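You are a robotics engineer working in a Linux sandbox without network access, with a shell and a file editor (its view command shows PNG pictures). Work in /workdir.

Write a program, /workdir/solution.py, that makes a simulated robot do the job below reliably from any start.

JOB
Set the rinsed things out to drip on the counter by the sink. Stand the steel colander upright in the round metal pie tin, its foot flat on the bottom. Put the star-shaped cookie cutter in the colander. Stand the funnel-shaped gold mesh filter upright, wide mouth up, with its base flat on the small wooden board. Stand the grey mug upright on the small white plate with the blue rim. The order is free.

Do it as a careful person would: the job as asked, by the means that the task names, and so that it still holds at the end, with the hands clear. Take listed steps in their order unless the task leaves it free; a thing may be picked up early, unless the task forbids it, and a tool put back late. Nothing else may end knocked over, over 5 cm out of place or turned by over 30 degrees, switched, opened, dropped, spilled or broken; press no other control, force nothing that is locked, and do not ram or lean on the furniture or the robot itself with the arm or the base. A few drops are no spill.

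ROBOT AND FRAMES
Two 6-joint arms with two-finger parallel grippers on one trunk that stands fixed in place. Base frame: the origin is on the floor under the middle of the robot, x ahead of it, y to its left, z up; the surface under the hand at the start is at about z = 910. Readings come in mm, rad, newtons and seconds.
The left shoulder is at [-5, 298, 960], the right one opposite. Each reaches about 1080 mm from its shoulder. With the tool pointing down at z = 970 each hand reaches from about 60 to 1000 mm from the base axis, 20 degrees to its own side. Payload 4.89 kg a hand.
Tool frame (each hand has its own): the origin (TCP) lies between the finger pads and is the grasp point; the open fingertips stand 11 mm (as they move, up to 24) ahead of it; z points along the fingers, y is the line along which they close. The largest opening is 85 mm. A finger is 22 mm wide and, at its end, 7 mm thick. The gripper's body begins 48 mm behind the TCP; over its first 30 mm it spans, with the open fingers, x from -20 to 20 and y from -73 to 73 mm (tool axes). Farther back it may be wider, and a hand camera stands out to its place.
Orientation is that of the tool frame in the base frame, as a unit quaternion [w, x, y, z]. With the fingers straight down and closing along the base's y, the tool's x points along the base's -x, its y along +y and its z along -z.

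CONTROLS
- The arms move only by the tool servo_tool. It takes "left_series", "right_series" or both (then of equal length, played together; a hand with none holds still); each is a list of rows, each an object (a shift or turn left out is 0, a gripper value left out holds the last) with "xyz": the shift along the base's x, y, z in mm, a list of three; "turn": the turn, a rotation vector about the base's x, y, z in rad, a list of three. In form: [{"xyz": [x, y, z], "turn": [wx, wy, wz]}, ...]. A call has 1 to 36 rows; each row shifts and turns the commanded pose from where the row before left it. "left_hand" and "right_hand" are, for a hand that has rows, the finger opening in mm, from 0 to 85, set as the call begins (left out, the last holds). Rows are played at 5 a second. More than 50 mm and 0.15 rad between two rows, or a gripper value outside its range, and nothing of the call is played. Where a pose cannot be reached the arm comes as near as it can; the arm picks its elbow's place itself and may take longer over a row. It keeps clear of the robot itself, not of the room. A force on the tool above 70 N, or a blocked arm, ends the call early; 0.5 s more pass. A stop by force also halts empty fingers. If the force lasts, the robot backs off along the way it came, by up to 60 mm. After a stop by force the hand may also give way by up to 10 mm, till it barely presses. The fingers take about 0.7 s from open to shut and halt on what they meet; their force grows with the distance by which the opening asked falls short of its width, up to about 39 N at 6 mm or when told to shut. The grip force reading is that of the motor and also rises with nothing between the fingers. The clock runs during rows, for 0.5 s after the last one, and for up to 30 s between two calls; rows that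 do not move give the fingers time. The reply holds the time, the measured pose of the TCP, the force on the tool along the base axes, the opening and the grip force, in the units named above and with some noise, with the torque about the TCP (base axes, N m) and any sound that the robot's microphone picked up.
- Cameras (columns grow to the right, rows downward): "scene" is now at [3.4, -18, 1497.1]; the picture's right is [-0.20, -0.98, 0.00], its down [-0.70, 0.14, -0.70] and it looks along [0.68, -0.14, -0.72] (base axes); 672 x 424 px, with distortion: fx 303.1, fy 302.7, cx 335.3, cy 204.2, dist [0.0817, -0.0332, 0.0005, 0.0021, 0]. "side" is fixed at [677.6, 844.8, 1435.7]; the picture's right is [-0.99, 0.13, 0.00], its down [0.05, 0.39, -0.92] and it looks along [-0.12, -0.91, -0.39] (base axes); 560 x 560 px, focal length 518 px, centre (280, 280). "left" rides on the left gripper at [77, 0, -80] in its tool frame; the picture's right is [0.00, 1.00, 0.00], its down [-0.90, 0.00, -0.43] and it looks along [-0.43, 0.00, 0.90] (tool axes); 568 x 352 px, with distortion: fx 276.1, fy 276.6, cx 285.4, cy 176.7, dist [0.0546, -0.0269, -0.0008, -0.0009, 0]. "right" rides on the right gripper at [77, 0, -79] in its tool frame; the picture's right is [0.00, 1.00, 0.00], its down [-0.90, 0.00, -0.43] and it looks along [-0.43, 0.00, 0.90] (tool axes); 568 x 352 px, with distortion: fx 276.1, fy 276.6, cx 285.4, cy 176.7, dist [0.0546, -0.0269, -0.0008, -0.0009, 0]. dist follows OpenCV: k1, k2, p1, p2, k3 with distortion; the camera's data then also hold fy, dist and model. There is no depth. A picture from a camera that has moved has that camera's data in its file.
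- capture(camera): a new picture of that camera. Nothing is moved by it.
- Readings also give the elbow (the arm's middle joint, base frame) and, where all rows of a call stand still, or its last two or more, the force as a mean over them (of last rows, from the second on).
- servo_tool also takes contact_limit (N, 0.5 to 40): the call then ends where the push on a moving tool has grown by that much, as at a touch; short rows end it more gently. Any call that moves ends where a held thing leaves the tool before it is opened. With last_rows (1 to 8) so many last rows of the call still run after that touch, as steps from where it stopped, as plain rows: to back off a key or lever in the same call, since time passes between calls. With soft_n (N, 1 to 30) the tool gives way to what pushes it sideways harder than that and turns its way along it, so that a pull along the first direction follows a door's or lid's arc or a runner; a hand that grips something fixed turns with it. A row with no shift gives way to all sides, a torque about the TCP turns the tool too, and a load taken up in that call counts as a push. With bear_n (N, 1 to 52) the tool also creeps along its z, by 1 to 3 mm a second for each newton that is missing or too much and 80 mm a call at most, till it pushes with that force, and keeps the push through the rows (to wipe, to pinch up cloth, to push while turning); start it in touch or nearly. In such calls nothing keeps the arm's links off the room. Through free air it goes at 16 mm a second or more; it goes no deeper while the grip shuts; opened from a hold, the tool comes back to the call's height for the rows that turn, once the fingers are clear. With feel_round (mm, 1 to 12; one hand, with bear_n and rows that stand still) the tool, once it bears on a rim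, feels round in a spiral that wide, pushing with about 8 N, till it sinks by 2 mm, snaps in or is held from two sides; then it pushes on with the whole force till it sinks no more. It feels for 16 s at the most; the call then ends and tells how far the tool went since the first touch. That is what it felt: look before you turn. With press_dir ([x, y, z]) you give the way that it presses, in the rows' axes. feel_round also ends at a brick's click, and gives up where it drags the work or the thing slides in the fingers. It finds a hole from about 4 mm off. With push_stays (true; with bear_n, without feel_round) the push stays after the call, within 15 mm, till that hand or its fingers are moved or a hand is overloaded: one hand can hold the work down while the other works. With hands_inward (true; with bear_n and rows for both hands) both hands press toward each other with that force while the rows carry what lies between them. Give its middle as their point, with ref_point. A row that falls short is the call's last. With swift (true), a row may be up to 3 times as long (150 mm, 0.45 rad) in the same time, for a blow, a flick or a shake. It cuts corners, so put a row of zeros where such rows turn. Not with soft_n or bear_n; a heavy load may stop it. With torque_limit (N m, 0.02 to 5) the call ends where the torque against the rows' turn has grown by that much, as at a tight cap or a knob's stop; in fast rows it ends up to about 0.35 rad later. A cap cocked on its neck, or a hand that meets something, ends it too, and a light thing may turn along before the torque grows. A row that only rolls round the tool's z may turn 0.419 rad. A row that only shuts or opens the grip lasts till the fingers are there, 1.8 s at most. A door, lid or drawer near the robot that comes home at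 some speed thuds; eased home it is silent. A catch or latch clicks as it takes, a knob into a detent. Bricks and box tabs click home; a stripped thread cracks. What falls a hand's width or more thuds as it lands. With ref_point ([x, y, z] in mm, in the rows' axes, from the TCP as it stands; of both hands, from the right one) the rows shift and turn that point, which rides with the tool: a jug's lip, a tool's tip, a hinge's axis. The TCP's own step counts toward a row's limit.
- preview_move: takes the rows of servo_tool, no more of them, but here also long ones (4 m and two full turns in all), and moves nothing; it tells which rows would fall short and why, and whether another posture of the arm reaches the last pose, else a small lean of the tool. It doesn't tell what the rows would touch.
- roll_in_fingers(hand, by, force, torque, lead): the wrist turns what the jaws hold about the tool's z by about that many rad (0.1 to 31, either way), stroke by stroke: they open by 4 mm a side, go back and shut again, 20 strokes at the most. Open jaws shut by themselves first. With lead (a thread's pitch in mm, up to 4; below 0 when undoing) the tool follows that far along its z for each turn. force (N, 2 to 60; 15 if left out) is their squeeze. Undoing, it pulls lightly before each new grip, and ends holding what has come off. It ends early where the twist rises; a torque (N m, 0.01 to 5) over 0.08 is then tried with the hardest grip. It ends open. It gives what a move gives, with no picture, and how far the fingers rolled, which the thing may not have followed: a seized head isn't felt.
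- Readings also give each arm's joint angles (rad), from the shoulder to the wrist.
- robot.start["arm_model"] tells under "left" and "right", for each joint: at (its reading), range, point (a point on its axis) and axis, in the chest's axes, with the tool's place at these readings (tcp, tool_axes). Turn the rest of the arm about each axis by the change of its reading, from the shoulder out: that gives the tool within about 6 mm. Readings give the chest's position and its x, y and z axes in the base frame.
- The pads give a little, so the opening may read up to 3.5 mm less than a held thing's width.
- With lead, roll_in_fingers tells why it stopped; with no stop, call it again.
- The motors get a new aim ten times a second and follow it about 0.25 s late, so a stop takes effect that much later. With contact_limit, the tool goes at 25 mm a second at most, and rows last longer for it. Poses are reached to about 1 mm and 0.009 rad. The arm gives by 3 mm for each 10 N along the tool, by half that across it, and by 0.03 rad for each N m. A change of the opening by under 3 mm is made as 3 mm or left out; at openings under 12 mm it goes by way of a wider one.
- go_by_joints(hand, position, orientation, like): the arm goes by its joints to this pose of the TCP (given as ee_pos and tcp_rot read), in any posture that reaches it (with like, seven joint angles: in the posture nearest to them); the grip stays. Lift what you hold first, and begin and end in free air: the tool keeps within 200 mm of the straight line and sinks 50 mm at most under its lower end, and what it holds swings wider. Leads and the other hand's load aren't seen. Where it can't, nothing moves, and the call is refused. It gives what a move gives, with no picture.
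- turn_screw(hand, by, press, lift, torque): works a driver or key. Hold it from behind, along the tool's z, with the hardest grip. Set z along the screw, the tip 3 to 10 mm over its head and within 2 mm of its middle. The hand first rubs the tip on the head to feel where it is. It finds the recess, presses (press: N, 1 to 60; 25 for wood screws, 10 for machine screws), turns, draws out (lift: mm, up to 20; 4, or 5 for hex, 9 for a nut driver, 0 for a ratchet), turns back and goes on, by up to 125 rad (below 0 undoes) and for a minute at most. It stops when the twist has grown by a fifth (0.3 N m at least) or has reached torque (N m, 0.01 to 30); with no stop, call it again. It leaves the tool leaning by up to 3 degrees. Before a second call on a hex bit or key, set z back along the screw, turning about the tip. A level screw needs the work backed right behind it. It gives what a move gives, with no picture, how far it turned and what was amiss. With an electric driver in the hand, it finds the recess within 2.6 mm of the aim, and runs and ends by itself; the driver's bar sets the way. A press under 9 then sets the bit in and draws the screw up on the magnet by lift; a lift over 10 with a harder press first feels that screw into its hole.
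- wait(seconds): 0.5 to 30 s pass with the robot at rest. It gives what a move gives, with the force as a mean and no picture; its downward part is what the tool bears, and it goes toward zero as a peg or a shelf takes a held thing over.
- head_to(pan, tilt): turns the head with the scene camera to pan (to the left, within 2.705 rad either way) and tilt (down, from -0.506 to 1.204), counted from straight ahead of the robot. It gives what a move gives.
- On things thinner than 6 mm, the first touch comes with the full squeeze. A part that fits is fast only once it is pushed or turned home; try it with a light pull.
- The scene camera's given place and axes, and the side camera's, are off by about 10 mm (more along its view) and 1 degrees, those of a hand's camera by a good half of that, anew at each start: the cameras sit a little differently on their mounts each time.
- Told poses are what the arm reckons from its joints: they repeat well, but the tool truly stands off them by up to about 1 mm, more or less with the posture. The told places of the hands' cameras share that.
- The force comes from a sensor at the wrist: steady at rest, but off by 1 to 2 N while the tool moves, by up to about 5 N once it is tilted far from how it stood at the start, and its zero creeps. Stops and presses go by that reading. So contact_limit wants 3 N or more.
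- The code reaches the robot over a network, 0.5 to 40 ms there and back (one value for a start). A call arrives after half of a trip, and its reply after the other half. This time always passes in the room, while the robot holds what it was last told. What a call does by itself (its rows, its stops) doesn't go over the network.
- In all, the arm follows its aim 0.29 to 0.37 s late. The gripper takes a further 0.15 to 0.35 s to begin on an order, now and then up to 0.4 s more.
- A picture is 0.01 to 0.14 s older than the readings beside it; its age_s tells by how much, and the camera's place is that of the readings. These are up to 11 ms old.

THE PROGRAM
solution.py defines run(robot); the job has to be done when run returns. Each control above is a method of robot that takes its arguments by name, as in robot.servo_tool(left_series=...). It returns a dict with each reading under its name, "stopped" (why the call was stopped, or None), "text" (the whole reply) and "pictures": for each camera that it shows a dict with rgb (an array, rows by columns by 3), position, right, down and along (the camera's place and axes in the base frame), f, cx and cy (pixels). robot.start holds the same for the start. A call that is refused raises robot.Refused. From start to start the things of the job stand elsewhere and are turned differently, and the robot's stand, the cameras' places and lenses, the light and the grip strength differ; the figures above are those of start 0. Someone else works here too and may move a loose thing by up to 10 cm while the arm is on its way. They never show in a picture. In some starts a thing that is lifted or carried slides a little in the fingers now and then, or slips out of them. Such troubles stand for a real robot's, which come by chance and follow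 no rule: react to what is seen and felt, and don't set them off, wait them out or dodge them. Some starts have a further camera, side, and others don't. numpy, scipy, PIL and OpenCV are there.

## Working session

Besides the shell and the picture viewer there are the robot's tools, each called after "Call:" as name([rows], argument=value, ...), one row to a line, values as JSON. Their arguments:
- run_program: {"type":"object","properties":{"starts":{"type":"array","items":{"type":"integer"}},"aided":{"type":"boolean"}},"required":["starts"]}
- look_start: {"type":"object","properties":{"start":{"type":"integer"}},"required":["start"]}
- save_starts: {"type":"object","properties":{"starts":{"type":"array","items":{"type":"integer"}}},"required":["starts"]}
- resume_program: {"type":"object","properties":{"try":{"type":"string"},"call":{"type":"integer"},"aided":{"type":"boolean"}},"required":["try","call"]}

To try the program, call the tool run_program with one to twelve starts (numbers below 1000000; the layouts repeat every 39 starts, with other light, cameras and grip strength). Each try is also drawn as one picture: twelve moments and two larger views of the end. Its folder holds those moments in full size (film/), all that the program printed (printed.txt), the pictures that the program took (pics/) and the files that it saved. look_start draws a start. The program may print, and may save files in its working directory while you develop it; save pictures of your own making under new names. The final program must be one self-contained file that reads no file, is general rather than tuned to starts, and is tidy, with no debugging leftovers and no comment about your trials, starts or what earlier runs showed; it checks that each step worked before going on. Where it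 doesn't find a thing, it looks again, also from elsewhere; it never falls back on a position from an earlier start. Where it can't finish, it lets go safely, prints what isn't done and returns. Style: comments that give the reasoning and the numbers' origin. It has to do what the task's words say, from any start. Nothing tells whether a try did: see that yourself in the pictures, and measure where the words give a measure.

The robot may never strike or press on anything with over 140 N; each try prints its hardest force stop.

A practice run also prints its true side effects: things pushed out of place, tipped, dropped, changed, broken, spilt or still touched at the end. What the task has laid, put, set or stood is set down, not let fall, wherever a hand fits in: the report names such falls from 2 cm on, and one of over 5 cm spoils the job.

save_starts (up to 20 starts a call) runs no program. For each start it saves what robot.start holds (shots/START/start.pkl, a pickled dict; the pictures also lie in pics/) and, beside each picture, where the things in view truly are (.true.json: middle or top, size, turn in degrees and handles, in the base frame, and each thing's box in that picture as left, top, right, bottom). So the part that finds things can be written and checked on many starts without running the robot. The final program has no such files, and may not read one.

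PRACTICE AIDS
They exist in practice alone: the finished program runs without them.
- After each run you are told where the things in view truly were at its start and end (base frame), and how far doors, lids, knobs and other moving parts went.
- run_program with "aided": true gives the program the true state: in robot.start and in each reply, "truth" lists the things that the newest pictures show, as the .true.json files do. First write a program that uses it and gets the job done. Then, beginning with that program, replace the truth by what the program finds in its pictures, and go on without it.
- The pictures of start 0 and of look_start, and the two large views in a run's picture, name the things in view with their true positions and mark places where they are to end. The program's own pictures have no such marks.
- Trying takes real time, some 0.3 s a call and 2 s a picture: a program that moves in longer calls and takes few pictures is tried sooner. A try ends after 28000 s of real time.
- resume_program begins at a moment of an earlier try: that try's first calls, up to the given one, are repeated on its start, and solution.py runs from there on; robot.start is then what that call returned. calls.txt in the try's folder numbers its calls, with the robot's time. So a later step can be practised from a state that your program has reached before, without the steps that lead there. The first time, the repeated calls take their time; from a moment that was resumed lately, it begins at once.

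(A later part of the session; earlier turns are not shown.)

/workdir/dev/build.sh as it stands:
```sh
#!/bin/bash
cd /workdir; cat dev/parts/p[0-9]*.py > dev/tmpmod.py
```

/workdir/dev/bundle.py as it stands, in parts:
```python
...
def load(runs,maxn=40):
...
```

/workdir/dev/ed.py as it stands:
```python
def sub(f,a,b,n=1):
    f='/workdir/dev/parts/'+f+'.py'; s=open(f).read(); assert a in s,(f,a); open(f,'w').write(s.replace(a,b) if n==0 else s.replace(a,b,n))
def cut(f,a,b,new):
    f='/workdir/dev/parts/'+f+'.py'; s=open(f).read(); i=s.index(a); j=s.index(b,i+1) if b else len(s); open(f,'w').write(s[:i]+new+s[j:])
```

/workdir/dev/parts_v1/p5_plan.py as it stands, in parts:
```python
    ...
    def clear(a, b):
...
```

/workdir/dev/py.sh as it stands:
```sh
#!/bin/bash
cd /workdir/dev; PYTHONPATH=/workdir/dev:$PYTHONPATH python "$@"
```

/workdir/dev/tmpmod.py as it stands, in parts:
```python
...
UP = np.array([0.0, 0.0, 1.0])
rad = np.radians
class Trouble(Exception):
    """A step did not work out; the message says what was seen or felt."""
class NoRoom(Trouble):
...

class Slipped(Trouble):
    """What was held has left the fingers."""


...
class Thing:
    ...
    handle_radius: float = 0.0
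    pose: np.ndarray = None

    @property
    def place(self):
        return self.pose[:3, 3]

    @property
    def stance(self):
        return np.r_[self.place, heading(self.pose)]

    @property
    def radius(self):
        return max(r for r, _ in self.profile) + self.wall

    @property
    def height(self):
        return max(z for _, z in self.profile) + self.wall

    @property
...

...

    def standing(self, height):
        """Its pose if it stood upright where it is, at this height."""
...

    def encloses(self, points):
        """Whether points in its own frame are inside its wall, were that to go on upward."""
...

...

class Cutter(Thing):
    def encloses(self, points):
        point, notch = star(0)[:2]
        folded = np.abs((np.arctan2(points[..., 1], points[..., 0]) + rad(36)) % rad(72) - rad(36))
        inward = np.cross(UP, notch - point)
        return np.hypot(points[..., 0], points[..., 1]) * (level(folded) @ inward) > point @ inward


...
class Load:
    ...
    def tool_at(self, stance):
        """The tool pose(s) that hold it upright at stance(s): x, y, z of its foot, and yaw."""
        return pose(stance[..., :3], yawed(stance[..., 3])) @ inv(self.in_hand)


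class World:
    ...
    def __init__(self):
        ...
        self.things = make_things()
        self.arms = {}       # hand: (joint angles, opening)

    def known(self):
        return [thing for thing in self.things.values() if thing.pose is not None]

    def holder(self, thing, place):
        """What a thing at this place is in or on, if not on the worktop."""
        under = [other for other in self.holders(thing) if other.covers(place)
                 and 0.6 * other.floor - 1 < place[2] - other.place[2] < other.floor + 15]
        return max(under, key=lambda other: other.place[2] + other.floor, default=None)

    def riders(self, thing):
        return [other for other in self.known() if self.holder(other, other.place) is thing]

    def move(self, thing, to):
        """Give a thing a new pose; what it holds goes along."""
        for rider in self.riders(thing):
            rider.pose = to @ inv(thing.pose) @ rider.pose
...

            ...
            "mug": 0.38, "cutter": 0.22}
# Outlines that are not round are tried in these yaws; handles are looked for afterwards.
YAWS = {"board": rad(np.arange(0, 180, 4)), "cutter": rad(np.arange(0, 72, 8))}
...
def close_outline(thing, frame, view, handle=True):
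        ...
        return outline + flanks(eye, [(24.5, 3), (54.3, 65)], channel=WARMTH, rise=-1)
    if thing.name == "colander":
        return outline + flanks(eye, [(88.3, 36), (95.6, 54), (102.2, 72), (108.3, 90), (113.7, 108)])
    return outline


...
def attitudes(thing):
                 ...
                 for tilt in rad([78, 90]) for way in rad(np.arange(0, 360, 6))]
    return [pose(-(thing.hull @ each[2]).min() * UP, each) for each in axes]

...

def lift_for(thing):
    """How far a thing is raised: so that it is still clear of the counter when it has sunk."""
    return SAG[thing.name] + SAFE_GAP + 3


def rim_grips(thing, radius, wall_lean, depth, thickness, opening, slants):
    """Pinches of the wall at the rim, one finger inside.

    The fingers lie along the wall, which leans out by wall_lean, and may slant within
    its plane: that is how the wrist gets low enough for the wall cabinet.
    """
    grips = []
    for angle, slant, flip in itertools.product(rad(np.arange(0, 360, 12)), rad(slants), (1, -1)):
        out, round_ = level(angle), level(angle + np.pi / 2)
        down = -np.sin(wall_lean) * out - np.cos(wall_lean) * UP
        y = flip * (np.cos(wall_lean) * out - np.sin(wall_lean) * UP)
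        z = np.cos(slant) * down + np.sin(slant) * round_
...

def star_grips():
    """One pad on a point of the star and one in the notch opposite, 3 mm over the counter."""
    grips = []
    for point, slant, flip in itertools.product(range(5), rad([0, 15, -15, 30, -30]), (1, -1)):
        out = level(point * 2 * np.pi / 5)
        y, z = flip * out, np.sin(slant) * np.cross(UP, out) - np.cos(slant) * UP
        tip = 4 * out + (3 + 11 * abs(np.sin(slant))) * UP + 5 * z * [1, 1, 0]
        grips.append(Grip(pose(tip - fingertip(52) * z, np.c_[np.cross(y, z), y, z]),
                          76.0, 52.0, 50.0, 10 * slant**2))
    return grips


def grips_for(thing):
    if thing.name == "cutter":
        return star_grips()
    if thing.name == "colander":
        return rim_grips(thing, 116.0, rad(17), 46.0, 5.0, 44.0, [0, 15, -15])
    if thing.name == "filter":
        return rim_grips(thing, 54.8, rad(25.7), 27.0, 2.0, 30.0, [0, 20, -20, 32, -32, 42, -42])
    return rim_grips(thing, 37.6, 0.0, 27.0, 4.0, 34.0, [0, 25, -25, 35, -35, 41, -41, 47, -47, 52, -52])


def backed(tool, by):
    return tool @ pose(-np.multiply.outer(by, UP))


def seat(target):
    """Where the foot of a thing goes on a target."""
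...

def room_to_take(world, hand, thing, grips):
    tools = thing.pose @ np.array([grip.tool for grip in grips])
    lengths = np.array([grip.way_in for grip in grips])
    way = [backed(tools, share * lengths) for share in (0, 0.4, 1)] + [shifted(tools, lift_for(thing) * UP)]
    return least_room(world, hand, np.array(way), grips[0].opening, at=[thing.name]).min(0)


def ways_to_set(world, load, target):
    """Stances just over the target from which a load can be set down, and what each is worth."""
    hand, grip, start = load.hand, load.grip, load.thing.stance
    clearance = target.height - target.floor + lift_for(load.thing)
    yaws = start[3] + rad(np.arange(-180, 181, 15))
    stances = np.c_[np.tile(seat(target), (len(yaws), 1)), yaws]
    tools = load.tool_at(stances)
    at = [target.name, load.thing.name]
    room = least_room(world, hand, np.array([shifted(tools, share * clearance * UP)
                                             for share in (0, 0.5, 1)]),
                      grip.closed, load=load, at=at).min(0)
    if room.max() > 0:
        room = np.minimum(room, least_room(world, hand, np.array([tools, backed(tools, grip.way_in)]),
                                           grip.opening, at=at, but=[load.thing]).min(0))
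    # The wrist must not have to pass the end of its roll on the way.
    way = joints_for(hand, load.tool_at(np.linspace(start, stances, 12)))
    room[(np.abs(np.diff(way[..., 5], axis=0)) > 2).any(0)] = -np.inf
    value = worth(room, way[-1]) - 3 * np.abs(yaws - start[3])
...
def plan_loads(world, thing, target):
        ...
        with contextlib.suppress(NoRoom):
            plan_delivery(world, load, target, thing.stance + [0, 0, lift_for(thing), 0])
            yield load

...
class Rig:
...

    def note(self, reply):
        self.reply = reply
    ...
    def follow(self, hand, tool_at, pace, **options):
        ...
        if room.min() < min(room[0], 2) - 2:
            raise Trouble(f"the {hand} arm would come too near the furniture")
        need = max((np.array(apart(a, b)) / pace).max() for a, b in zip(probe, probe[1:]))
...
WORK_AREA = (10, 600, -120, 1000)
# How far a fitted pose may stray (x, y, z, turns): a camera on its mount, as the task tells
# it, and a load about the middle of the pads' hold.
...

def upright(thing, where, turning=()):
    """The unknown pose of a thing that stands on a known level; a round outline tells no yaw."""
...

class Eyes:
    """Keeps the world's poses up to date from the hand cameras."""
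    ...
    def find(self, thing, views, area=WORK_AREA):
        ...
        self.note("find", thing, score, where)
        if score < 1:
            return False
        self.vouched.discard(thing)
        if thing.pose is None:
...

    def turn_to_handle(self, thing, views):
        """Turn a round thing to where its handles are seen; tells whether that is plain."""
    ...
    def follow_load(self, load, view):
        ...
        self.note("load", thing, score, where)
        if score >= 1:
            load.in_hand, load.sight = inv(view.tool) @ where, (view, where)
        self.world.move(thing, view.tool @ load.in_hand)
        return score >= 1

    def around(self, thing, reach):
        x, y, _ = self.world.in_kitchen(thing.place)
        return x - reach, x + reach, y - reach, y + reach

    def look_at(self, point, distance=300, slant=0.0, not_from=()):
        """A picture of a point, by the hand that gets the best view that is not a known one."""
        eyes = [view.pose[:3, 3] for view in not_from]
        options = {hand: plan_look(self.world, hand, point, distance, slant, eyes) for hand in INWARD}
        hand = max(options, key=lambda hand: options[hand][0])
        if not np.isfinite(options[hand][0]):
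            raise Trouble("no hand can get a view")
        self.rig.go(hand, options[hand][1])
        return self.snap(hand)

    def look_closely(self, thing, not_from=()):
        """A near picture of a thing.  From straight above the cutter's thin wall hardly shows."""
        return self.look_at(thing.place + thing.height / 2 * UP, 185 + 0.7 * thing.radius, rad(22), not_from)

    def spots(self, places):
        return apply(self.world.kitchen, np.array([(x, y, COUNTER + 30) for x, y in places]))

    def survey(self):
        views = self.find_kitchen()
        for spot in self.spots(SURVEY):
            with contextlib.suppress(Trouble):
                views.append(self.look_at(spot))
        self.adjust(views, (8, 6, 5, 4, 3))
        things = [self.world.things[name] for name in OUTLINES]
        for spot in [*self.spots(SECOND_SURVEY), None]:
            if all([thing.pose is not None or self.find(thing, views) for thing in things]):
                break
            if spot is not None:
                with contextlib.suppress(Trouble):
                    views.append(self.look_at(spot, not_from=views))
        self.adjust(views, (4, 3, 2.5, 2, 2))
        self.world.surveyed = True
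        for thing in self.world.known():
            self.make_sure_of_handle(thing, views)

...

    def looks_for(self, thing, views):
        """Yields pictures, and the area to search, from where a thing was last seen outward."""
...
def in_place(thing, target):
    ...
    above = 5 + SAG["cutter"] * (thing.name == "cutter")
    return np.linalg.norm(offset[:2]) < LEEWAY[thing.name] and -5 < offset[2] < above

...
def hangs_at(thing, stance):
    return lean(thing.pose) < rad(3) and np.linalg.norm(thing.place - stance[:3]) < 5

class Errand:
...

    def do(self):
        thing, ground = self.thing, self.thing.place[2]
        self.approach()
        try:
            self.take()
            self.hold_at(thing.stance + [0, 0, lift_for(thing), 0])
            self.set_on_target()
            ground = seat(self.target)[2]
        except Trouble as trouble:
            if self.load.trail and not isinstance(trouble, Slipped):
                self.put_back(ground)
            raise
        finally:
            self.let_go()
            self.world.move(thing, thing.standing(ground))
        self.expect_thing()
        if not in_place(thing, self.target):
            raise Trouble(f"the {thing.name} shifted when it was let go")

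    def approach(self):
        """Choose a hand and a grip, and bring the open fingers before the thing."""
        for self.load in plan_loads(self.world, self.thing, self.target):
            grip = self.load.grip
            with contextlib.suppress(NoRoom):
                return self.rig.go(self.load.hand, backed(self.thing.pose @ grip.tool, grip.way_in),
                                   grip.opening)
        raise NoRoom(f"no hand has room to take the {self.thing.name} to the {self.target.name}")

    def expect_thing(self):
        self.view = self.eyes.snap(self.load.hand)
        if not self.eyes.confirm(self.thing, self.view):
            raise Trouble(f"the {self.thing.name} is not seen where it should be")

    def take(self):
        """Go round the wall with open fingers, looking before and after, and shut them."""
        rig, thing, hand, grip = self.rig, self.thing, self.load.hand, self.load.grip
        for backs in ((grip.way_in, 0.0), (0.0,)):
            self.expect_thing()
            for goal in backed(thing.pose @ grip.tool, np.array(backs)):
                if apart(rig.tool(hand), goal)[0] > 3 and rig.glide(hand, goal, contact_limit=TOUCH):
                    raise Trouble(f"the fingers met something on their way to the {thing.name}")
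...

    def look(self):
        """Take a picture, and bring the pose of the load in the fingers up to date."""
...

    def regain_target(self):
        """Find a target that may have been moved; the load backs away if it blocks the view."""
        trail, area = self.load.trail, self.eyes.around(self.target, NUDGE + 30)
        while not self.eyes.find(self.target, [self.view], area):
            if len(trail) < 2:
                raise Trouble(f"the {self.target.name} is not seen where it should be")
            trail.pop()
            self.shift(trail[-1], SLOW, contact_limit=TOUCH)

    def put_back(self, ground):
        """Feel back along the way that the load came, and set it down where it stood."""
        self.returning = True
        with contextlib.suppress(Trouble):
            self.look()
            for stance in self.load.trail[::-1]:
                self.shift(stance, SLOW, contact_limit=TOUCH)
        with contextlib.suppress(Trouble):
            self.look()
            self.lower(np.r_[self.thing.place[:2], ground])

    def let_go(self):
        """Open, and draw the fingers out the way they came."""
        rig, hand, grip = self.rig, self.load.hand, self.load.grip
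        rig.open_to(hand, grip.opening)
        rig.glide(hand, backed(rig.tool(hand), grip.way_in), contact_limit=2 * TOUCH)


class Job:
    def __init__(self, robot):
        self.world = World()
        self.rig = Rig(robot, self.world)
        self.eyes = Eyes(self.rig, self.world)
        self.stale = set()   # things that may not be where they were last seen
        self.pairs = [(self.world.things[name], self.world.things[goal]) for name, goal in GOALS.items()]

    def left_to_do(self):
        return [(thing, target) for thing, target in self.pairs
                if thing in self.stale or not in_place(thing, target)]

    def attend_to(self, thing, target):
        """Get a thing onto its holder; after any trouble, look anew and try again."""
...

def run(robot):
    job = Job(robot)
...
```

View /workdir/dev/m1.png

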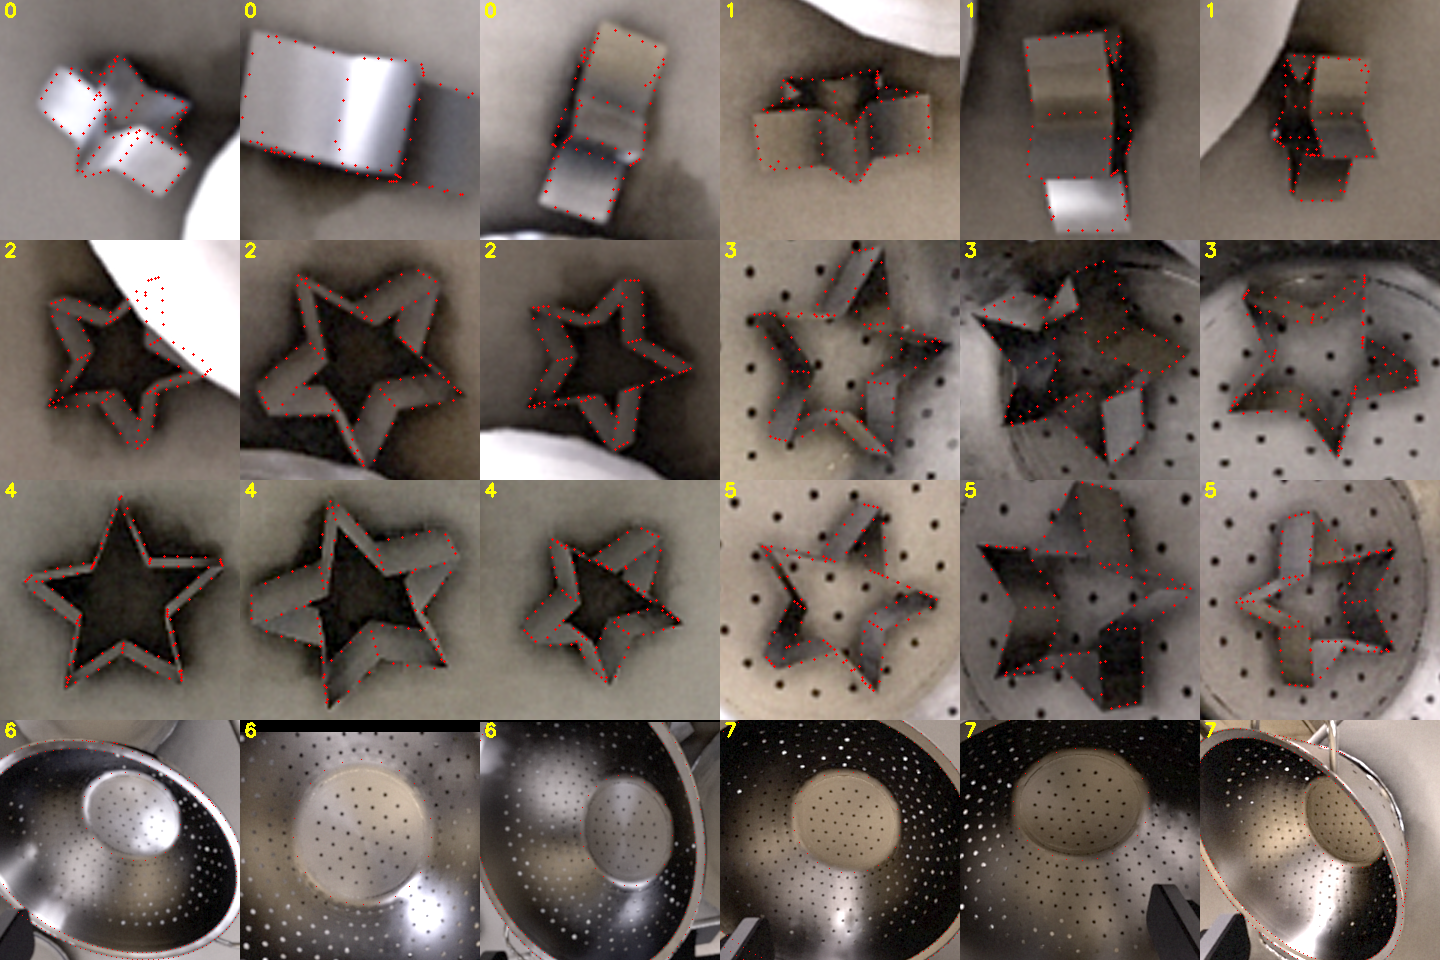

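```bash
cd /workdir/dev; cat > /tmp/e.py <<'E'
from ed import *
sub('p0_head','''class Slipped(Trouble):''','''class Stuck(Trouble):
    """Trying again will not help till something else has changed."""


class Slipped(Trouble):''')
# ---- things
cut('p2_world','''    pose: np.ndarray = None
''','''    @property
    def radius(''','''    pose: np.ndarray = None
    # Its pose over the spot that it stands on.  Only the cutter may stay as it fell.
    rest: np.ndarray = field(default_factory=pose)

    @property
    def footing(self):
        return self.pose @ inv(self.rest)

    @property
    def place(self):
        return self.footing[:3, 3]

    @property
    def stance(self):
        """x, y, z of its foot, and its yaw."""
        return np.r_[self.place, heading(self.footing)]

''')
cut('p2_world','    def standing(self, height):','    def encloses','''    def pose_at(self, stance):
        return pose(stance[..., :3], yawed(stance[..., 3])) @ self.rest

    def resting(self, axes):
        """Its pose with these axes when its lowest point is at the origin's level."""
        return pose((self.wall - (self.hull @ axes[2]).min()) * UP, axes)

''')
sub('p2_world','''class Cutter(Thing):
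''','''class Cutter(Thing):
    @cached_property
    def hull(self):
        return np.vstack([star(1), star(19)])

''')
sub('p2_world','''        """The tool pose(s) that hold it upright at stance(s): x, y, z of its foot, and yaw."""
        return pose(stance[..., :3], yawed(stance[..., 3])) @ inv(self.in_hand)''','''        """The tool pose(s) that hold it upright at stance(s)."""
        return self.thing.pose_at(stance) @ inv(self.in_hand)''')
sub('p2_world','''        self.arms = {}       # hand: (joint angles, opening)
''','''        self.arms = {}       # hand: (joint angles, opening)
        self.doubted = set()  # things that may not be where they were last seen
        self.astray = set()  # things that left the fingers unplanned, and may rest in any way
''')
cut('p2_world','    def holder(self, thing, place):','    def move(self','''    def holder(self, thing, place):
        """What a thing at this place is in or on, if not on the worktop."""
        under = [other for other in self.holders(thing) if other.covers(place)
                 and 0.6 * other.floor - 1 < place[2] - other.place[2] < other.floor + 40]
        return max(under, key=lambda other: other.place[2] + other.floor, default=None)

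    def riders(self, thing):
        """What is carried along with a thing."""
        return [other for other in self.known()
                if thing.name in GOALS and self.holder(other, other.place) is thing]

''')
sub('p4_find','''    return [pose(-(thing.hull @ each[2]).min() * UP, each) for each in axes]''','''    return [thing.resting(each) for each in axes]''')
# ---- plan
cut('p5_plan','def lift_for(thing):','def rim_grips','''def lift_for(thing):
    """How far a thing is raised: so that it is still clear of the counter when it has sunk."""
    return SAG[thing.name] + SAFE_GAP + 3


def way_up(thing):
    """The poses of a thing as it is raised off what it may lean on and then righted; its last stance."""
    footing = thing.footing
    rise = lift_for(thing) + thing.foot * np.sin(min(lean(footing), rad(20)))
    stance = thing.stance + [0, 0, rise, 0]
    shares = np.linspace(1, 0, int((lean(footing) + rad(17)) / rad(20)) + 1)
    tilts = turn(np.outer(shares, turn_between(yawed(stance[3]), footing[:3, :3])))
    return pose(stance[:3], tilts @ yawed(stance[3])) @ thing.rest, stance


''')
cut('p5_plan','def star_grips():','''    if thing.name == "colander":
        return rim_grips''','''def star_grips():
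    """One pad on a point of the star and one in the notch opposite, 3 or 8 mm over its foot."""
    grips = []
    for point, slant, high, flip in itertools.product(
            range(5), rad([0, 15, -15, 30, -30, 40, -40]), (3, 8), (1, -1)):
        out = level(point * 2 * np.pi / 5)
        y, z = flip * out, np.sin(slant) * np.cross(UP, out) - np.cos(slant) * UP
        tip = 4 * out + (high + 11 * abs(np.sin(slant))) * UP + 5 * z * [1, 1, 0]
        grips.append(Grip(pose(tip - fingertip(52) * z, np.c_[np.cross(y, z), y, z]),
                          76.0, 52.0, 50.0, 10 * slant**2 + 2 * (high - 3)))
    return grips


def edge_grips():
    """For the cutter on its edge: a pad on each face, from a point to just past the middle."""
    grips = []
    for point, slant, flip in itertools.product(range(5), rad([0, 14, -14, 28, -28]), (1, -1)):
        y, z = flip * UP, -level(point * 2 * np.pi / 5 + slant)
        grips.append(Grip(pose(10 * UP + (4 - fingertip(20)) * z, np.c_[np.cross(y, z), y, z]),
                          44.0, 20.0, 55.0, 20 * slant**2))
    return grips


def grips_for(thing):
    if thing.name == "cutter":
        return star_grips() if lean(thing.pose) < rad(60) else edge_grips()
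''')
cut('p5_plan','def room_to_take(','def ways_to_set','''def room_to_take(world, hand, thing, grips):
    """For each grip the room on the way in and on the way up."""
    tools, opening = np.array([grip.tool for grip in grips]), grips[0].opening
    lengths = np.array([grip.way_in for grip in grips])
    way = [backed(thing.pose @ tools, share * lengths) for share in (0, 0.4, 1)]
    room = least_room(world, hand, np.array(way), opening, at=[thing.name]).min(0)
    way = way_up(thing)[0][:, None] @ tools
    room = np.minimum(room, least_room(world, hand, way, opening, at=[thing.name], but=[thing]).min(0))
    pads = apply(thing.pose @ tools, hand_balls(opening)[:PADS, :3])
    grounded = (pads[..., 2] - world.ground(pads)).min(-1) < 3.5     # the middles of 4.5 mm balls
    return np.where(grounded | rolls_over(joints_for(hand, way)), -np.inf, room)


def rolls_over(way):
    """Whether the wrist would have to pass the end of its roll along a way of joint angles."""
    return (np.abs(np.diff(way[..., 5], axis=0)) > 2).any(0)


''')
sub('p5_plan','''    # The wrist must not have to pass the end of its roll on the way.
''','')
sub('p5_plan','''    room[(np.abs(np.diff(way[..., 5], axis=0)) > 2).any(0)] = -np.inf''','''    room[rolls_over(way)] = -np.inf''')
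sub('p5_plan','''thing.stance + [0, 0, lift_for(thing), 0])
            yield load''','''way_up(thing)[1])
            yield load''')
sub('p6_rig','''            raise Trouble(f"the {hand} arm would come too near''','''            raise NoRoom(f"the {hand} arm would come too near''')
# ---- eyes
cut('p7_eyes','# How far a fitted pose may stray','class Eyes','''NEARBY = 150.0               # a thing that was moved or has fallen is first sought this far round
# How far a fitted pose may stray (x, y, z, turns): a camera on its mount, as the task tells
# it, and a load about the middle of the pads' hold.
ON_MOUNT, IN_PINCH = (3, 3, 7, .011, .011, .011), (2, 1, 3, .1, .1, .02)
ASKEW = rad(2.5)             # leans are seen to 1 degree


def unsure(thing, where, turning=(), loose=False):
    """The unknown pose of a thing.  Upright it keeps its level; a round outline tells no yaw."""
    yaw = 0.15 * (thing.name in (*YAWS, *turning))
    if loose or lean(where) > ASKEW:
        return Unknown(where, (6, 6, 6, .12, .12, yaw))
    return Unknown(where, (6, 6, 0.5, 0, 0, yaw))


''')
sub('p7_eyes','upright(thing,','unsure(thing,',0)
cut('p7_eyes','''        if score < 1:
            return False
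        self.vouched''','    def turn_to_handle','''        if score >= 1:
            self.adopt(thing, where, views)
        return score >= 1

    def find_askew(self, thing, views, place):
        """Search round a place for a thing in any attitude; this takes pictures from three sides."""
        but, found = [thing, *self.world.holders(thing)], []

        def refine(guess):
            unknown = unsure(thing, guess, loose=True)
            for reaches in (np.array([1.6, 1.3, 1]) * (2 + thing.radius / 25), (3, 2.5, 2, 2)):
                sightings = [Sighting(view, unknown, close_outline(thing, unknown.pose, view, False),
                                      self.mask(view, guess[2, 3] + thing.height / 2, but))
                             for view in views]
                fit(sightings, [unknown], reaches)
            found.append((credit(sightings) / CREDIBLE_ASKEW[thing.name], unknown.pose))
            return max(found, key=lambda one: one[0])

        guesses = askew_guesses(thing, views, lambda view, height: self.mask(view, height, but),
                                place, NEARBY)
        for guess in guesses[:20]:
            score, where = refine(guess)
        rim = pose(thing.height * UP)
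        for _ in range(20):              # a fit may have caught the wrong edge of the rim
            shake = pose(3 * dice.normal(size=3), turn(4 / thing.radius * dice.normal(size=3)))
            score, where = refine(where @ rim @ shake @ inv(rim))
        self.note("askew", thing, score, where)
        if score < 1 or lean(where) < ASKEW:
            if self.find(thing, views, self.around(*((place, NEARBY) if score < 1 else (where[:3, 3], 10)))):
                return True
        if score >= 1:
            self.adopt(thing, where, views)
        return score >= 1

    def adopt(self, thing, where, views):
        """Give a thing the pose at which it was found."""
        self.vouched.discard(thing)
        if thing.pose is None:
            thing.pose = where
        elif thing in self.world.doubted and apart(thing.pose, where)[0] < 8:
            self.vouched.add(thing)
        if thing.name not in YAWS:
            where = where @ pose(axes=yawed(heading(thing.pose) - heading(where)))
        if thing.name == "cutter":
            thing.rest = thing.resting(yawed(-heading(where)) @ where[:3, :3])
        self.world.move(thing, where)
        self.world.doubted.discard(thing)
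        self.turn_to_handle(thing, views)

''')
cut('p7_eyes','    def around(self, thing, reach):','    def look_at','''    def around(self, place, reach):
        x, y, _ = self.world.in_kitchen(place)
        return x - reach, x + reach, y - reach, y + reach

''')
cut('p7_eyes','    def look_closely','    def spots','''    def look_closely(self, thing, not_from=()):
        """A near picture of a thing.  It takes a slant to see the cutter's wall, or the tin under the colander."""
        return self.look_at(thing.place + thing.height / 2 * UP, 185 + 0.7 * thing.radius,
                            rad(42 if thing.name == "colander" else 22), not_from)

''')
sub('p7_eyes','''        self.world.surveyed = True
''','''        self.world.surveyed = True
        self.world.doubted = {thing for thing in things if thing.pose is None}
''')
cut('p7_eyes','    def looks_for(','    def note(','''    def seek(self, thing, place):
        """Look round a place for a thing, from up to three sides; tells whether it is found."""
        views, world = [], self.world
        for distance in (300, 230, 300):
            with contextlib.suppress(Trouble):
                views.append(self.look_at(place, distance, rad(22), views))
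                if thing not in world.astray and self.find(thing, views, self.around(place, NEARBY)):
                    break
        else:
            if not (views and thing.name in GOALS and self.find_askew(thing, views, place)):
                return False
        self.make_sure_of_handle(thing, views)
        for holder in world.holders(thing):      # its fall may have pushed what it hit
            if thing in world.astray and holder.covers(thing.place, holder.radius + thing.radius):
                self.find(holder, views, self.around(holder.place, 40))
        return True

    def hunt(self, thing):
        """Look for a thing where it was last seen, then everywhere."""
        last = [] if thing.pose is None else [thing.place + thing.height / 2 * UP]
        if not any(self.seek(thing, place) for place in [*last, *self.spots(SURVEY + SECOND_SURVEY)]):
            raise Stuck(f"the {thing.name} is nowhere to be seen")

''')
sub('p4_find','''# Outlines that are not round''','''CREDIBLE_ASKEW = {"colander": 0.42, "filter": 0.5, "mug": 0.45, "cutter": 0.35}
# Outlines that are not round''')
# ---- job
sub('p8_job','''    return np.linalg.norm(offset[:2]) < LEEWAY[thing.name] and -5 < offset[2] < above''','''    return (np.linalg.norm(offset[:2]) < LEEWAY[thing.name] and -5 < offset[2] < above
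            and lean(thing.footing) < 2 * ASKEW)''')
sub('p8_job','lean(thing.pose) < rad(3)','lean(thing.footing) < rad(3)')
cut('p8_job','    def do(self):','    def look(self):','''    def do(self):
        thing, world = self.thing, self.world
        self.approach()
        world.doubted.add(thing)
        self.expect_thing()
        try:
            self.take()
            self.lift()
            self.set_on_target()
        except Trouble as trouble:
            if self.load.trail:
                world.astray.add(thing)
                if not isinstance(trouble, Slipped):
                    self.put_back()
                self.reckon_at(world.ground(thing.place))
            raise
        finally:
            self.let_go()
        world.astray.discard(thing)
        self.reckon_at(seat(self.target)[2])
        self.expect_thing()
        if not in_place(thing, self.target):
            raise Trouble(f"the {thing.name} shifted when it was let go")
        world.doubted.discard(thing)

    def reckon_at(self, height):
        """Take it that the thing has come to stand at this height."""
        x, y, _, yaw = self.thing.stance
        self.world.move(self.thing, self.thing.pose_at(np.array([x, y, height, yaw])))

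    def approach(self):
        """Choose a hand and a grip, and bring the open fingers before the thing."""
        for self.load in plan_loads(self.world, self.thing, self.target):
            grip = self.load.grip
            with contextlib.suppress(NoRoom):
                return self.rig.go(self.load.hand, backed(self.thing.pose @ grip.tool, grip.way_in),
                                   grip.opening)
        raise Stuck(f"no hand has room to take the {self.thing.name} to the {self.target.name}")

    def expect_thing(self):
        self.view = self.eyes.snap(self.load.hand)
        if not self.eyes.confirm(self.thing, self.view):
            raise Trouble(f"the {self.thing.name} is not seen where it should be")

    def reach_in(self, *short):
        """Bring the open fingers to the grip, by way of stops that are so far short of it."""
        rig, hand = self.rig, self.load.hand
        for goal in backed(self.thing.pose @ self.load.grip.tool, np.array([*short, 0.0])):
            if apart(rig.tool(hand), goal)[0] > 3 and rig.glide(hand, goal, contact_limit=TOUCH):
                raise Trouble(f"the fingers met something on their way to the {self.thing.name}")

    def take(self):
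        """Go round the wall with open fingers, look again, and shut them."""
        rig, thing, hand, grip = self.rig, self.thing, self.load.hand, self.load.grip
        self.reach_in(grip.way_in)
        self.expect_thing()
        self.reach_in()
        self.load.in_hand, self.load.sight = inv(rig.tool(hand)) @ thing.pose, (self.view, thing.pose)
        self.eyes.vouched.discard(thing)
        rig.open_to(hand, 0)
        if abs(rig.width(hand) - grip.closed) > 9:
            raise Trouble(f"the fingers shut to {rig.width(hand):.0f} mm on the {thing.name}")
        self.look()

    def lift(self):
        """Raise the load, and right it if it leant or lay."""
        poses, stance = way_up(self.thing)
        self.load.trail.append(stance)
        for where in poses[:-1]:
            self.rig.glide(self.load.hand, where @ inv(self.load.in_hand))
            self.look()
        self.hold_at(stance)

''')
cut('p8_job','    def regain_target(self):','def run(robot):','''    def regain_target(self):
        """Find a target that may have been moved; the load backs away if it blocks the view."""
        trail, area = self.load.trail, self.eyes.around(self.target.place, NUDGE + 30)
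        self.world.doubted.add(self.target)
        while not self.eyes.find(self.target, [self.view], area):
            if len(trail) < 2:
                raise Trouble(f"the {self.target.name} is not seen where it should be")
            trail.pop()
            self.shift(trail[-1], SLOW, contact_limit=TOUCH)

    def put_back(self):
        """Feel back along the way that the load came, and set it down where it stood."""
        self.returning = True
        with contextlib.suppress(Trouble):
            self.look()
            for stance in self.load.trail[::-1]:
                self.shift(stance, SLOW, contact_limit=TOUCH)
        with contextlib.suppress(Trouble):
            self.look()
            self.lower(np.r_[self.thing.place[:2], self.world.ground(self.thing.place)])

    def let_go(self):
        """Open, and draw the fingers out the way they came, as far as there is room."""
        rig, hand, grip = self.rig, self.load.hand, self.load.grip
        with contextlib.suppress(Slipped):
            rig.open_to(hand, grip.opening)
        for share in (1, 0.7, 0.4):
            with contextlib.suppress(NoRoom):
                return rig.glide(hand, backed(rig.tool(hand), share * grip.way_in), contact_limit=2 * TOUCH)


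class Job:
    def __init__(self, robot):
        self.world = World()
        self.rig = Rig(robot, self.world)
        self.eyes = Eyes(self.rig, self.world)
        self.pairs = [(self.world.things[name], self.world.things[goal]) for name, goal in GOALS.items()]

    def left_to_do(self):
        return [(thing, target) for thing, target in self.pairs
                if self.world.doubted & {thing, target} or not in_place(thing, target)]

    def attend_to(self, thing, target):
        """Get a thing onto its holder; after any trouble, look anew and try again."""
        for _ in range(TRIES):
            try:
                for each in (thing, target):
                    if each in self.world.doubted:
                        self.eyes.hunt(each)
                # What fell into its place is taken up once more and set down.
                if thing in self.world.astray or not in_place(thing, target):
                    Errand(self.eyes, thing, target).do()
                return
            except Stuck as trouble:
                return print(f"{trouble}; it has to wait")
            except Trouble as trouble:
                print(f"{trouble}; looking again")

    def inspect(self):
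        """A fresh look at all that is thought to be done: it may have been moved since."""
        self.eyes.vouched.clear()
        for thing, target in self.pairs:
            if (thing, target) not in self.left_to_do():
                view = self.eyes.look_closely(thing)
                # The colander is looked at in its own turn.
                for each in (thing,) if target.name in GOALS else (target, thing):
                    if not self.eyes.confirm(each, view):
                        self.world.doubted.add(each)

    def work(self):
        self.eyes.survey()
        for _ in range(ROUNDS):
            for thing, target in self.left_to_do():
                self.attend_to(thing, target)
            self.inspect()
            if not self.left_to_do():
                return


''')
E
./py.sh /tmp/e.py; bash build.sh; cat t_conf.py
```

```text
# replay confirm/load on recorded pictures, from the true pose (and from false poses)
from show import *
from cal import block
rng=np.random.default_rng(0)
def setup(p,mounts,note):
    w=M.World(); w.kitchen=note[8]
    for n,T in note[6].items(): w.things[n].pose=T
    v=view(p,mounts); block(v); e=M.Eyes(None,w); return w,v,e
if __name__=='__main__':
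  for d in eval(sys.argv[1]):
    S,L,N,mounts=views(d); seen=[]
    for note in N:
        kind,n,score,T,k=note[:5]; p=S[k]
        if kind!='confirm' or n not in p['truth'] or (len(sys.argv)>2 and n not in sys.argv[2]): continue
        if any(M.apart(p['tool'],t)[0]<8 and n==m for t,m in seen): continue
        seen.append((p['tool'],n))
        w,v,e=setup(p,mounts,note); th=w.things[n]; T0=true_pose(p['truth'][n]); res=[]; e.note=lambda kind,thing,s,T: res.append((s,T))
        th.pose=M.shifted(T0,[1.5,-1.5,0]); e.confirm(th,v)
        for i in range(12):
            th.pose=M.shifted(T0,M.level(i*.52+.2)*(16,25,50)[i%3]); e.confirm(th,v)
        print(d,k,n,f'{res[0][0]:.2f} err',(res[0][1]-T0)[:3,3],'false',[round(float(max(r[0] for r in res[1+j::3])),2) for j in range(3)])
```

```bash
cd /workdir && ls dev dev/parts && wc -l dev/parts/* && cat dev/build.sh dev/mk.sh dev/py.sh && cat dev/ed.py
```

```text
dev:
base.py
build.sh
bundle.py
cache
cal.py
common.py
ed.py
fake.py
kit.pkl
low.sh
m1.png
m2.png
mk.sh
mont.py
o1.txt
o2.txt
off.pkl
ortho.py
parts
parts_v1
parts_v2
py.sh
rec.py
shape.pkl
show.py
summ.py
t_askew.py
t_avg.py
t_close.py
t_conf.py
t_crop.py
t_dbg.py
t_find.py
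t_h.py
t_hand.py
t_heat.py
t_heat2.py
t_k2.py
t_kit.py
t_kl.py
t_lay.py
t_ld.py
t_mount.py
t_multi.py
t_plan.py
t_prof.py
t_rings.py
t_slide.py
tmpmod.py
tr.sh
vis.py
x1.py
x2.py
x3.py
x4.py
x5.py

dev/parts:
p0_head.py
p1_arm.py
p2_world.py
p3_see.py
p4_find.py
p5_plan.py
p6_rig.py
p7_eyes.py
p8_job.py
   106 dev/parts/p0_head.py
    97 dev/parts/p1_arm.py
   371 dev/parts/p2_world.py
   245 dev/parts/p3_see.py
   283 dev/parts/p4_find.py
   319 dev/parts/p5_plan.py
    95 dev/parts/p6_rig.py
   308 dev/parts/p7_eyes.py
   270 dev/parts/p8_job.py
  2094 total
#!/bin/bash
cd /workdir; cat dev/parts/p[0-9]*.py > dev/tmpmod.py
#!/bin/bash
cd /workdir; bash dev/build.sh; cat dev/tmpmod.py dev/rec.py dev/x4.py > solution.py; python -c "import solution"
#!/bin/bash
cd /workdir/dev; PYTHONPATH=/workdir/dev:$PYTHONPATH python "$@"
def sub(f,a,b,n=1):
    f='/workdir/dev/parts/'+f+'.py'; s=open(f).read(); assert a in s,(f,a); open(f,'w').write(s.replace(a,b) if n==0 else s.replace(a,b,n))
def cut(f,a,b,new):
    f='/workdir/dev/parts/'+f+'.py'; s=open(f).read(); i=s.index(a); j=s.index(b,i+1) if b else len(s); open(f,'w').write(s[:i]+new+s[j:])
```

```bash
cd /workdir && cat dev/parts/p0_head* dev/parts/p1_arm*
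```

```text
"""Set the rinsed things out to drip.

The program finds the kitchen and the seven things by fitting their known
outlines to pictures, then moves four of them: it pinches each one, carries it
low and upright, sets it down by touch and looks at the result.

Units are mm, rad, N and s, in the robot's base frame unless a name says
otherwise.  The sizes of things and furniture were measured in pictures; where
they stand is found anew in every run.
"""
import contextlib
import itertools
from dataclasses import dataclass, field, replace
from functools import cached_property

import cv2
import numpy as np
from scipy import ndimage
from scipy.sparse.csgraph import dijkstra
from scipy.spatial.distance import cdist
from scipy.spatial.transform import Rotation

UP = np.array([0.0, 0.0, 1.0])
rad = np.radians


class Trouble(Exception):
    """A step did not work out; the message says what was seen or felt."""


class NoRoom(Trouble):
    """No clear way was found, so nothing was moved."""


class Stuck(Trouble):
    """Trying again will not help till something else has changed."""


class Slipped(Trouble):
    """What was held has left the fingers."""


# ---------------------------------------------------------------- geometry

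def unit(v):
    return v / np.maximum(np.linalg.norm(v, axis=-1, keepdims=True), 1e-9)


def dot(a, b):
    return (a * b).sum(-1)


def level(angle):
    """Level unit vector(s) that point this way."""
    return np.stack([np.cos(angle), np.sin(angle), np.zeros_like(angle, float)], -1)


def turn(vector):
    """Rotation matrices of rotation vectors, in any batch shape."""
    vector = np.asarray(vector, float)
    return Rotation.from_rotvec(vector.reshape(-1, 3)).as_matrix().reshape(vector.shape + (3,))


def yawed(angle):
    return turn(np.multiply.outer(angle, UP))


def turn_between(start, end):
    return Rotation.from_matrix(end @ start.T).as_rotvec()


def pose(place=(0, 0, 0), axes=np.eye(3)):
    """4 x 4 pose(s) from place(s) and axes."""
    place, axes = np.asarray(place, float), np.asarray(axes, float)
    out = np.zeros(np.broadcast_shapes(place.shape[:-1], axes.shape[:-2]) + (4, 4))
    out[..., :3, :3], out[..., :3, 3], out[..., 3, 3] = axes, place, 1
    return out


def apply(frame, points):
    """Points given in a frame, in its parent's axes; frames may come as a batch."""
    return points @ np.swapaxes(frame[..., :3, :3], -1, -2) + frame[..., None, :3, 3]


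def shifted(frame, by):
    return pose(frame[..., :3, 3] + by, frame[..., :3, :3])


def apart(a, b):
    """The distance and the angle between two poses."""
    return np.linalg.norm(a[:3, 3] - b[:3, 3]), np.linalg.norm(turn_between(a[:3, :3], b[:3, :3]))


def heading(frame):
    """How a frame is turned about the vertical, once it is righted the shortest way."""
    return np.arctan2(frame[1, 0] - frame[0, 1], frame[0, 0] + frame[1, 1])


def lean(frame):
    """Angle between a frame's z and the vertical."""
    return np.arccos(np.clip(frame[..., 2, 2], -1, 1))


inv = np.linalg.inv


# ---------------------------------------------------------------- the arms
# Lengths are read off robot.start["arm_model"]: the first axis stands at
# (60, +-420), the shoulder at z = 960; upper arm 425, forearm 392, then the
# wrist's steps of 134 (inward), 100 and 242 (to the TCP).

INWARD = {"left": -1.0, "right": 1.0}
# The joints are kept off the ends of their ranges, and off the stretched elbow and
# the flat wrist, where small steps of the tool need large steps of the joints.
JOINT_USE = np.array([[-1.7, 1.7], [-1.0, 1.7], [0.35, 2.6],
                      [-0.9, 4.5], [0.45, 2.69], [-2.98, 2.98]])
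# An idle arm waits folded before its own shoulder, fingers down, 200 mm over the counter.
PARKED = np.array([-0.25, -0.68, 2.07, 1.39, 1.571, 0.0])
FULL_OPEN = 85.0
PADS, FOREARM = 24, 13       # so many of an arm's balls cover these: the first and the last ones
CAMERA_PLACE = np.array([77.0, 0.0, -80.0])
CAMERA_AXES = np.array([[0, -0.903, -0.43], [1, 0, 0], [0, -0.43, 0.903]])


def shoulder(hand):
    return np.array([60.0, -420.0 * INWARD[hand], 960.0])


def joints_for(hand, tool):
    """Joint angles for tool pose(s), elbow up; an elbow angle of 0 means out of reach."""
    side, x, y, z = INWARD[hand], tool[..., :3, 0], tool[..., :3, 1], tool[..., :3, 2]
    wrist = tool[..., :3, 3] - 242 * z - shoulder(hand)
    radius = np.maximum(np.hypot(wrist[..., 0], wrist[..., 1]), 134)
    pan = np.arctan2(wrist[..., 1], wrist[..., 0]) - side * np.arcsin(134 / radius)
    ahead, across = level(pan), level(pan + np.pi / 2)
    step = unit(np.cross(z, across))
    far, high = dot(wrist - 100 * step, ahead), (wrist - 100 * step)[..., 2]
    elbow = np.arccos(np.clip((far**2 + high**2 - 425**2 - 392**2) / (2 * 425 * 392), -1, 1))
    lift = np.arctan2(far, high) - np.arctan2(392 * np.sin(elbow), 425 + 392 * np.cos(elbow))
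    pitch = lift + elbow - np.arctan2(-step[..., 2], dot(step, ahead))
    swing = np.arccos(np.clip(side * dot(z, across), -1, 1))
    roll = side * np.arctan2(dot(y, step), -dot(x, step))
    return np.stack([side * pan, lift, elbow, pitch, swing, roll], -1)


def arm_at(hand, joints):
    """Tool pose(s) and the links, as (from, to, radius, number of balls), at these angles."""
    side = INWARD[hand]
    pan, lift, elbow, pitch, swing, roll = (joints[..., i, None] for i in range(6))
    ahead, inward = level(side * pan[..., 0]), side * level(side * pan[..., 0] + np.pi / 2)
    base = shoulder(hand) + 0 * ahead
    knee = base + 425 * (np.sin(lift) * ahead + np.cos(lift) * UP)
    cuff = knee + 392 * (np.sin(lift + elbow) * ahead + np.cos(lift + elbow) * UP)
    dip = lift + elbow - pitch
    step = np.cos(dip) * ahead - np.sin(dip) * UP
    z = np.cos(swing) * inward - np.sin(swing) * (np.sin(dip) * ahead + np.cos(dip) * UP)
    x = -np.cos(roll) * step + side * np.sin(roll) * np.cross(step, z)
    wrist = cuff + 134 * inward + 100 * step
    # Radii as seen in pictures of the arm, a little ample so that the balls
    # also cover the edges of the flat end caps.
    links = [(base + 138 * inward, knee + 138 * inward, 62, 6),
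             (knee + 165 * inward, knee, 72, 3),
             (wrist - 128 * step, wrist - 50 * step, 54, 3),
             (wrist - 28 * z, wrist + 20 * z, 54, 2),
             (wrist + 55 * z, wrist + 140 * z, 44, 4),
             (knee, cuff, 50, 9),
             (cuff - 15 * inward, cuff + 134 * inward, 54, 4)]
    return pose(wrist + 242 * z, np.stack([x, np.cross(z, x), z], -1)), links


def fingertip(width):
    """How far the fingertips stand ahead of the TCP: 11 mm open, 24 shut, on 57.5 mm links."""
    return np.sqrt(57.5**2 - (width / 2 - 5.7)**2) - 33.0


def hand_balls(width):
    """Balls (x, y, z, radius) in the tool frame: PADS for the pads, then linkage and camera."""
    tip, half, shut = fingertip(width), width / 2, 1 - width / FULL_OPEN
    balls = [(x, s * (half + 4), tip - back, 4.5)
             for s in (-1, 1) for x in (-7.5, 0, 7.5) for back in (3.5, 13, 23, 33)]
    for s, t in itertools.product((-1, 1), repeat=2):
        balls += [(5 * t, s * (half + 11), tip - 32, 7),
                  (14 * t, s * (half + 7.5), tip - 45, 6),
                  (6 * t, s * (half + 24), tip - 50, 10),
                  (9 * t, s * (half / 2 + 10), tip / 2 - 62, 13),
                  (4 * t, s * (half / 2 + 40), -63 + 17 * shut, 14),
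                  (4 * t, s * (60 - 6 * shut), -86 + 20 * shut, 16)]
    balls += [(0, 0, -92, 40), (50, 0, -100, 16)]
    balls += [(x, y, z, 20) for x, z in ((74, -94), (92, -88)) for y in (-12, 12)]
    return np.array(balls, float)


def arm_balls(hand, joints, width):
    """Tool pose(s), and centres and radii of balls that cover the hand and then the arm."""
    tool, links = arm_at(hand, joints)
    gripper = hand_balls(width)
    centres, radii = [apply(tool, gripper[:, :3])], [gripper[:, 3]]
    for start, end, radius, count in links:
        centres.append(np.linspace(start, end, count, axis=-2))
        radii.append(np.full(count, radius))
    return tool, np.concatenate(centres, -2), np.concatenate(radii)
```

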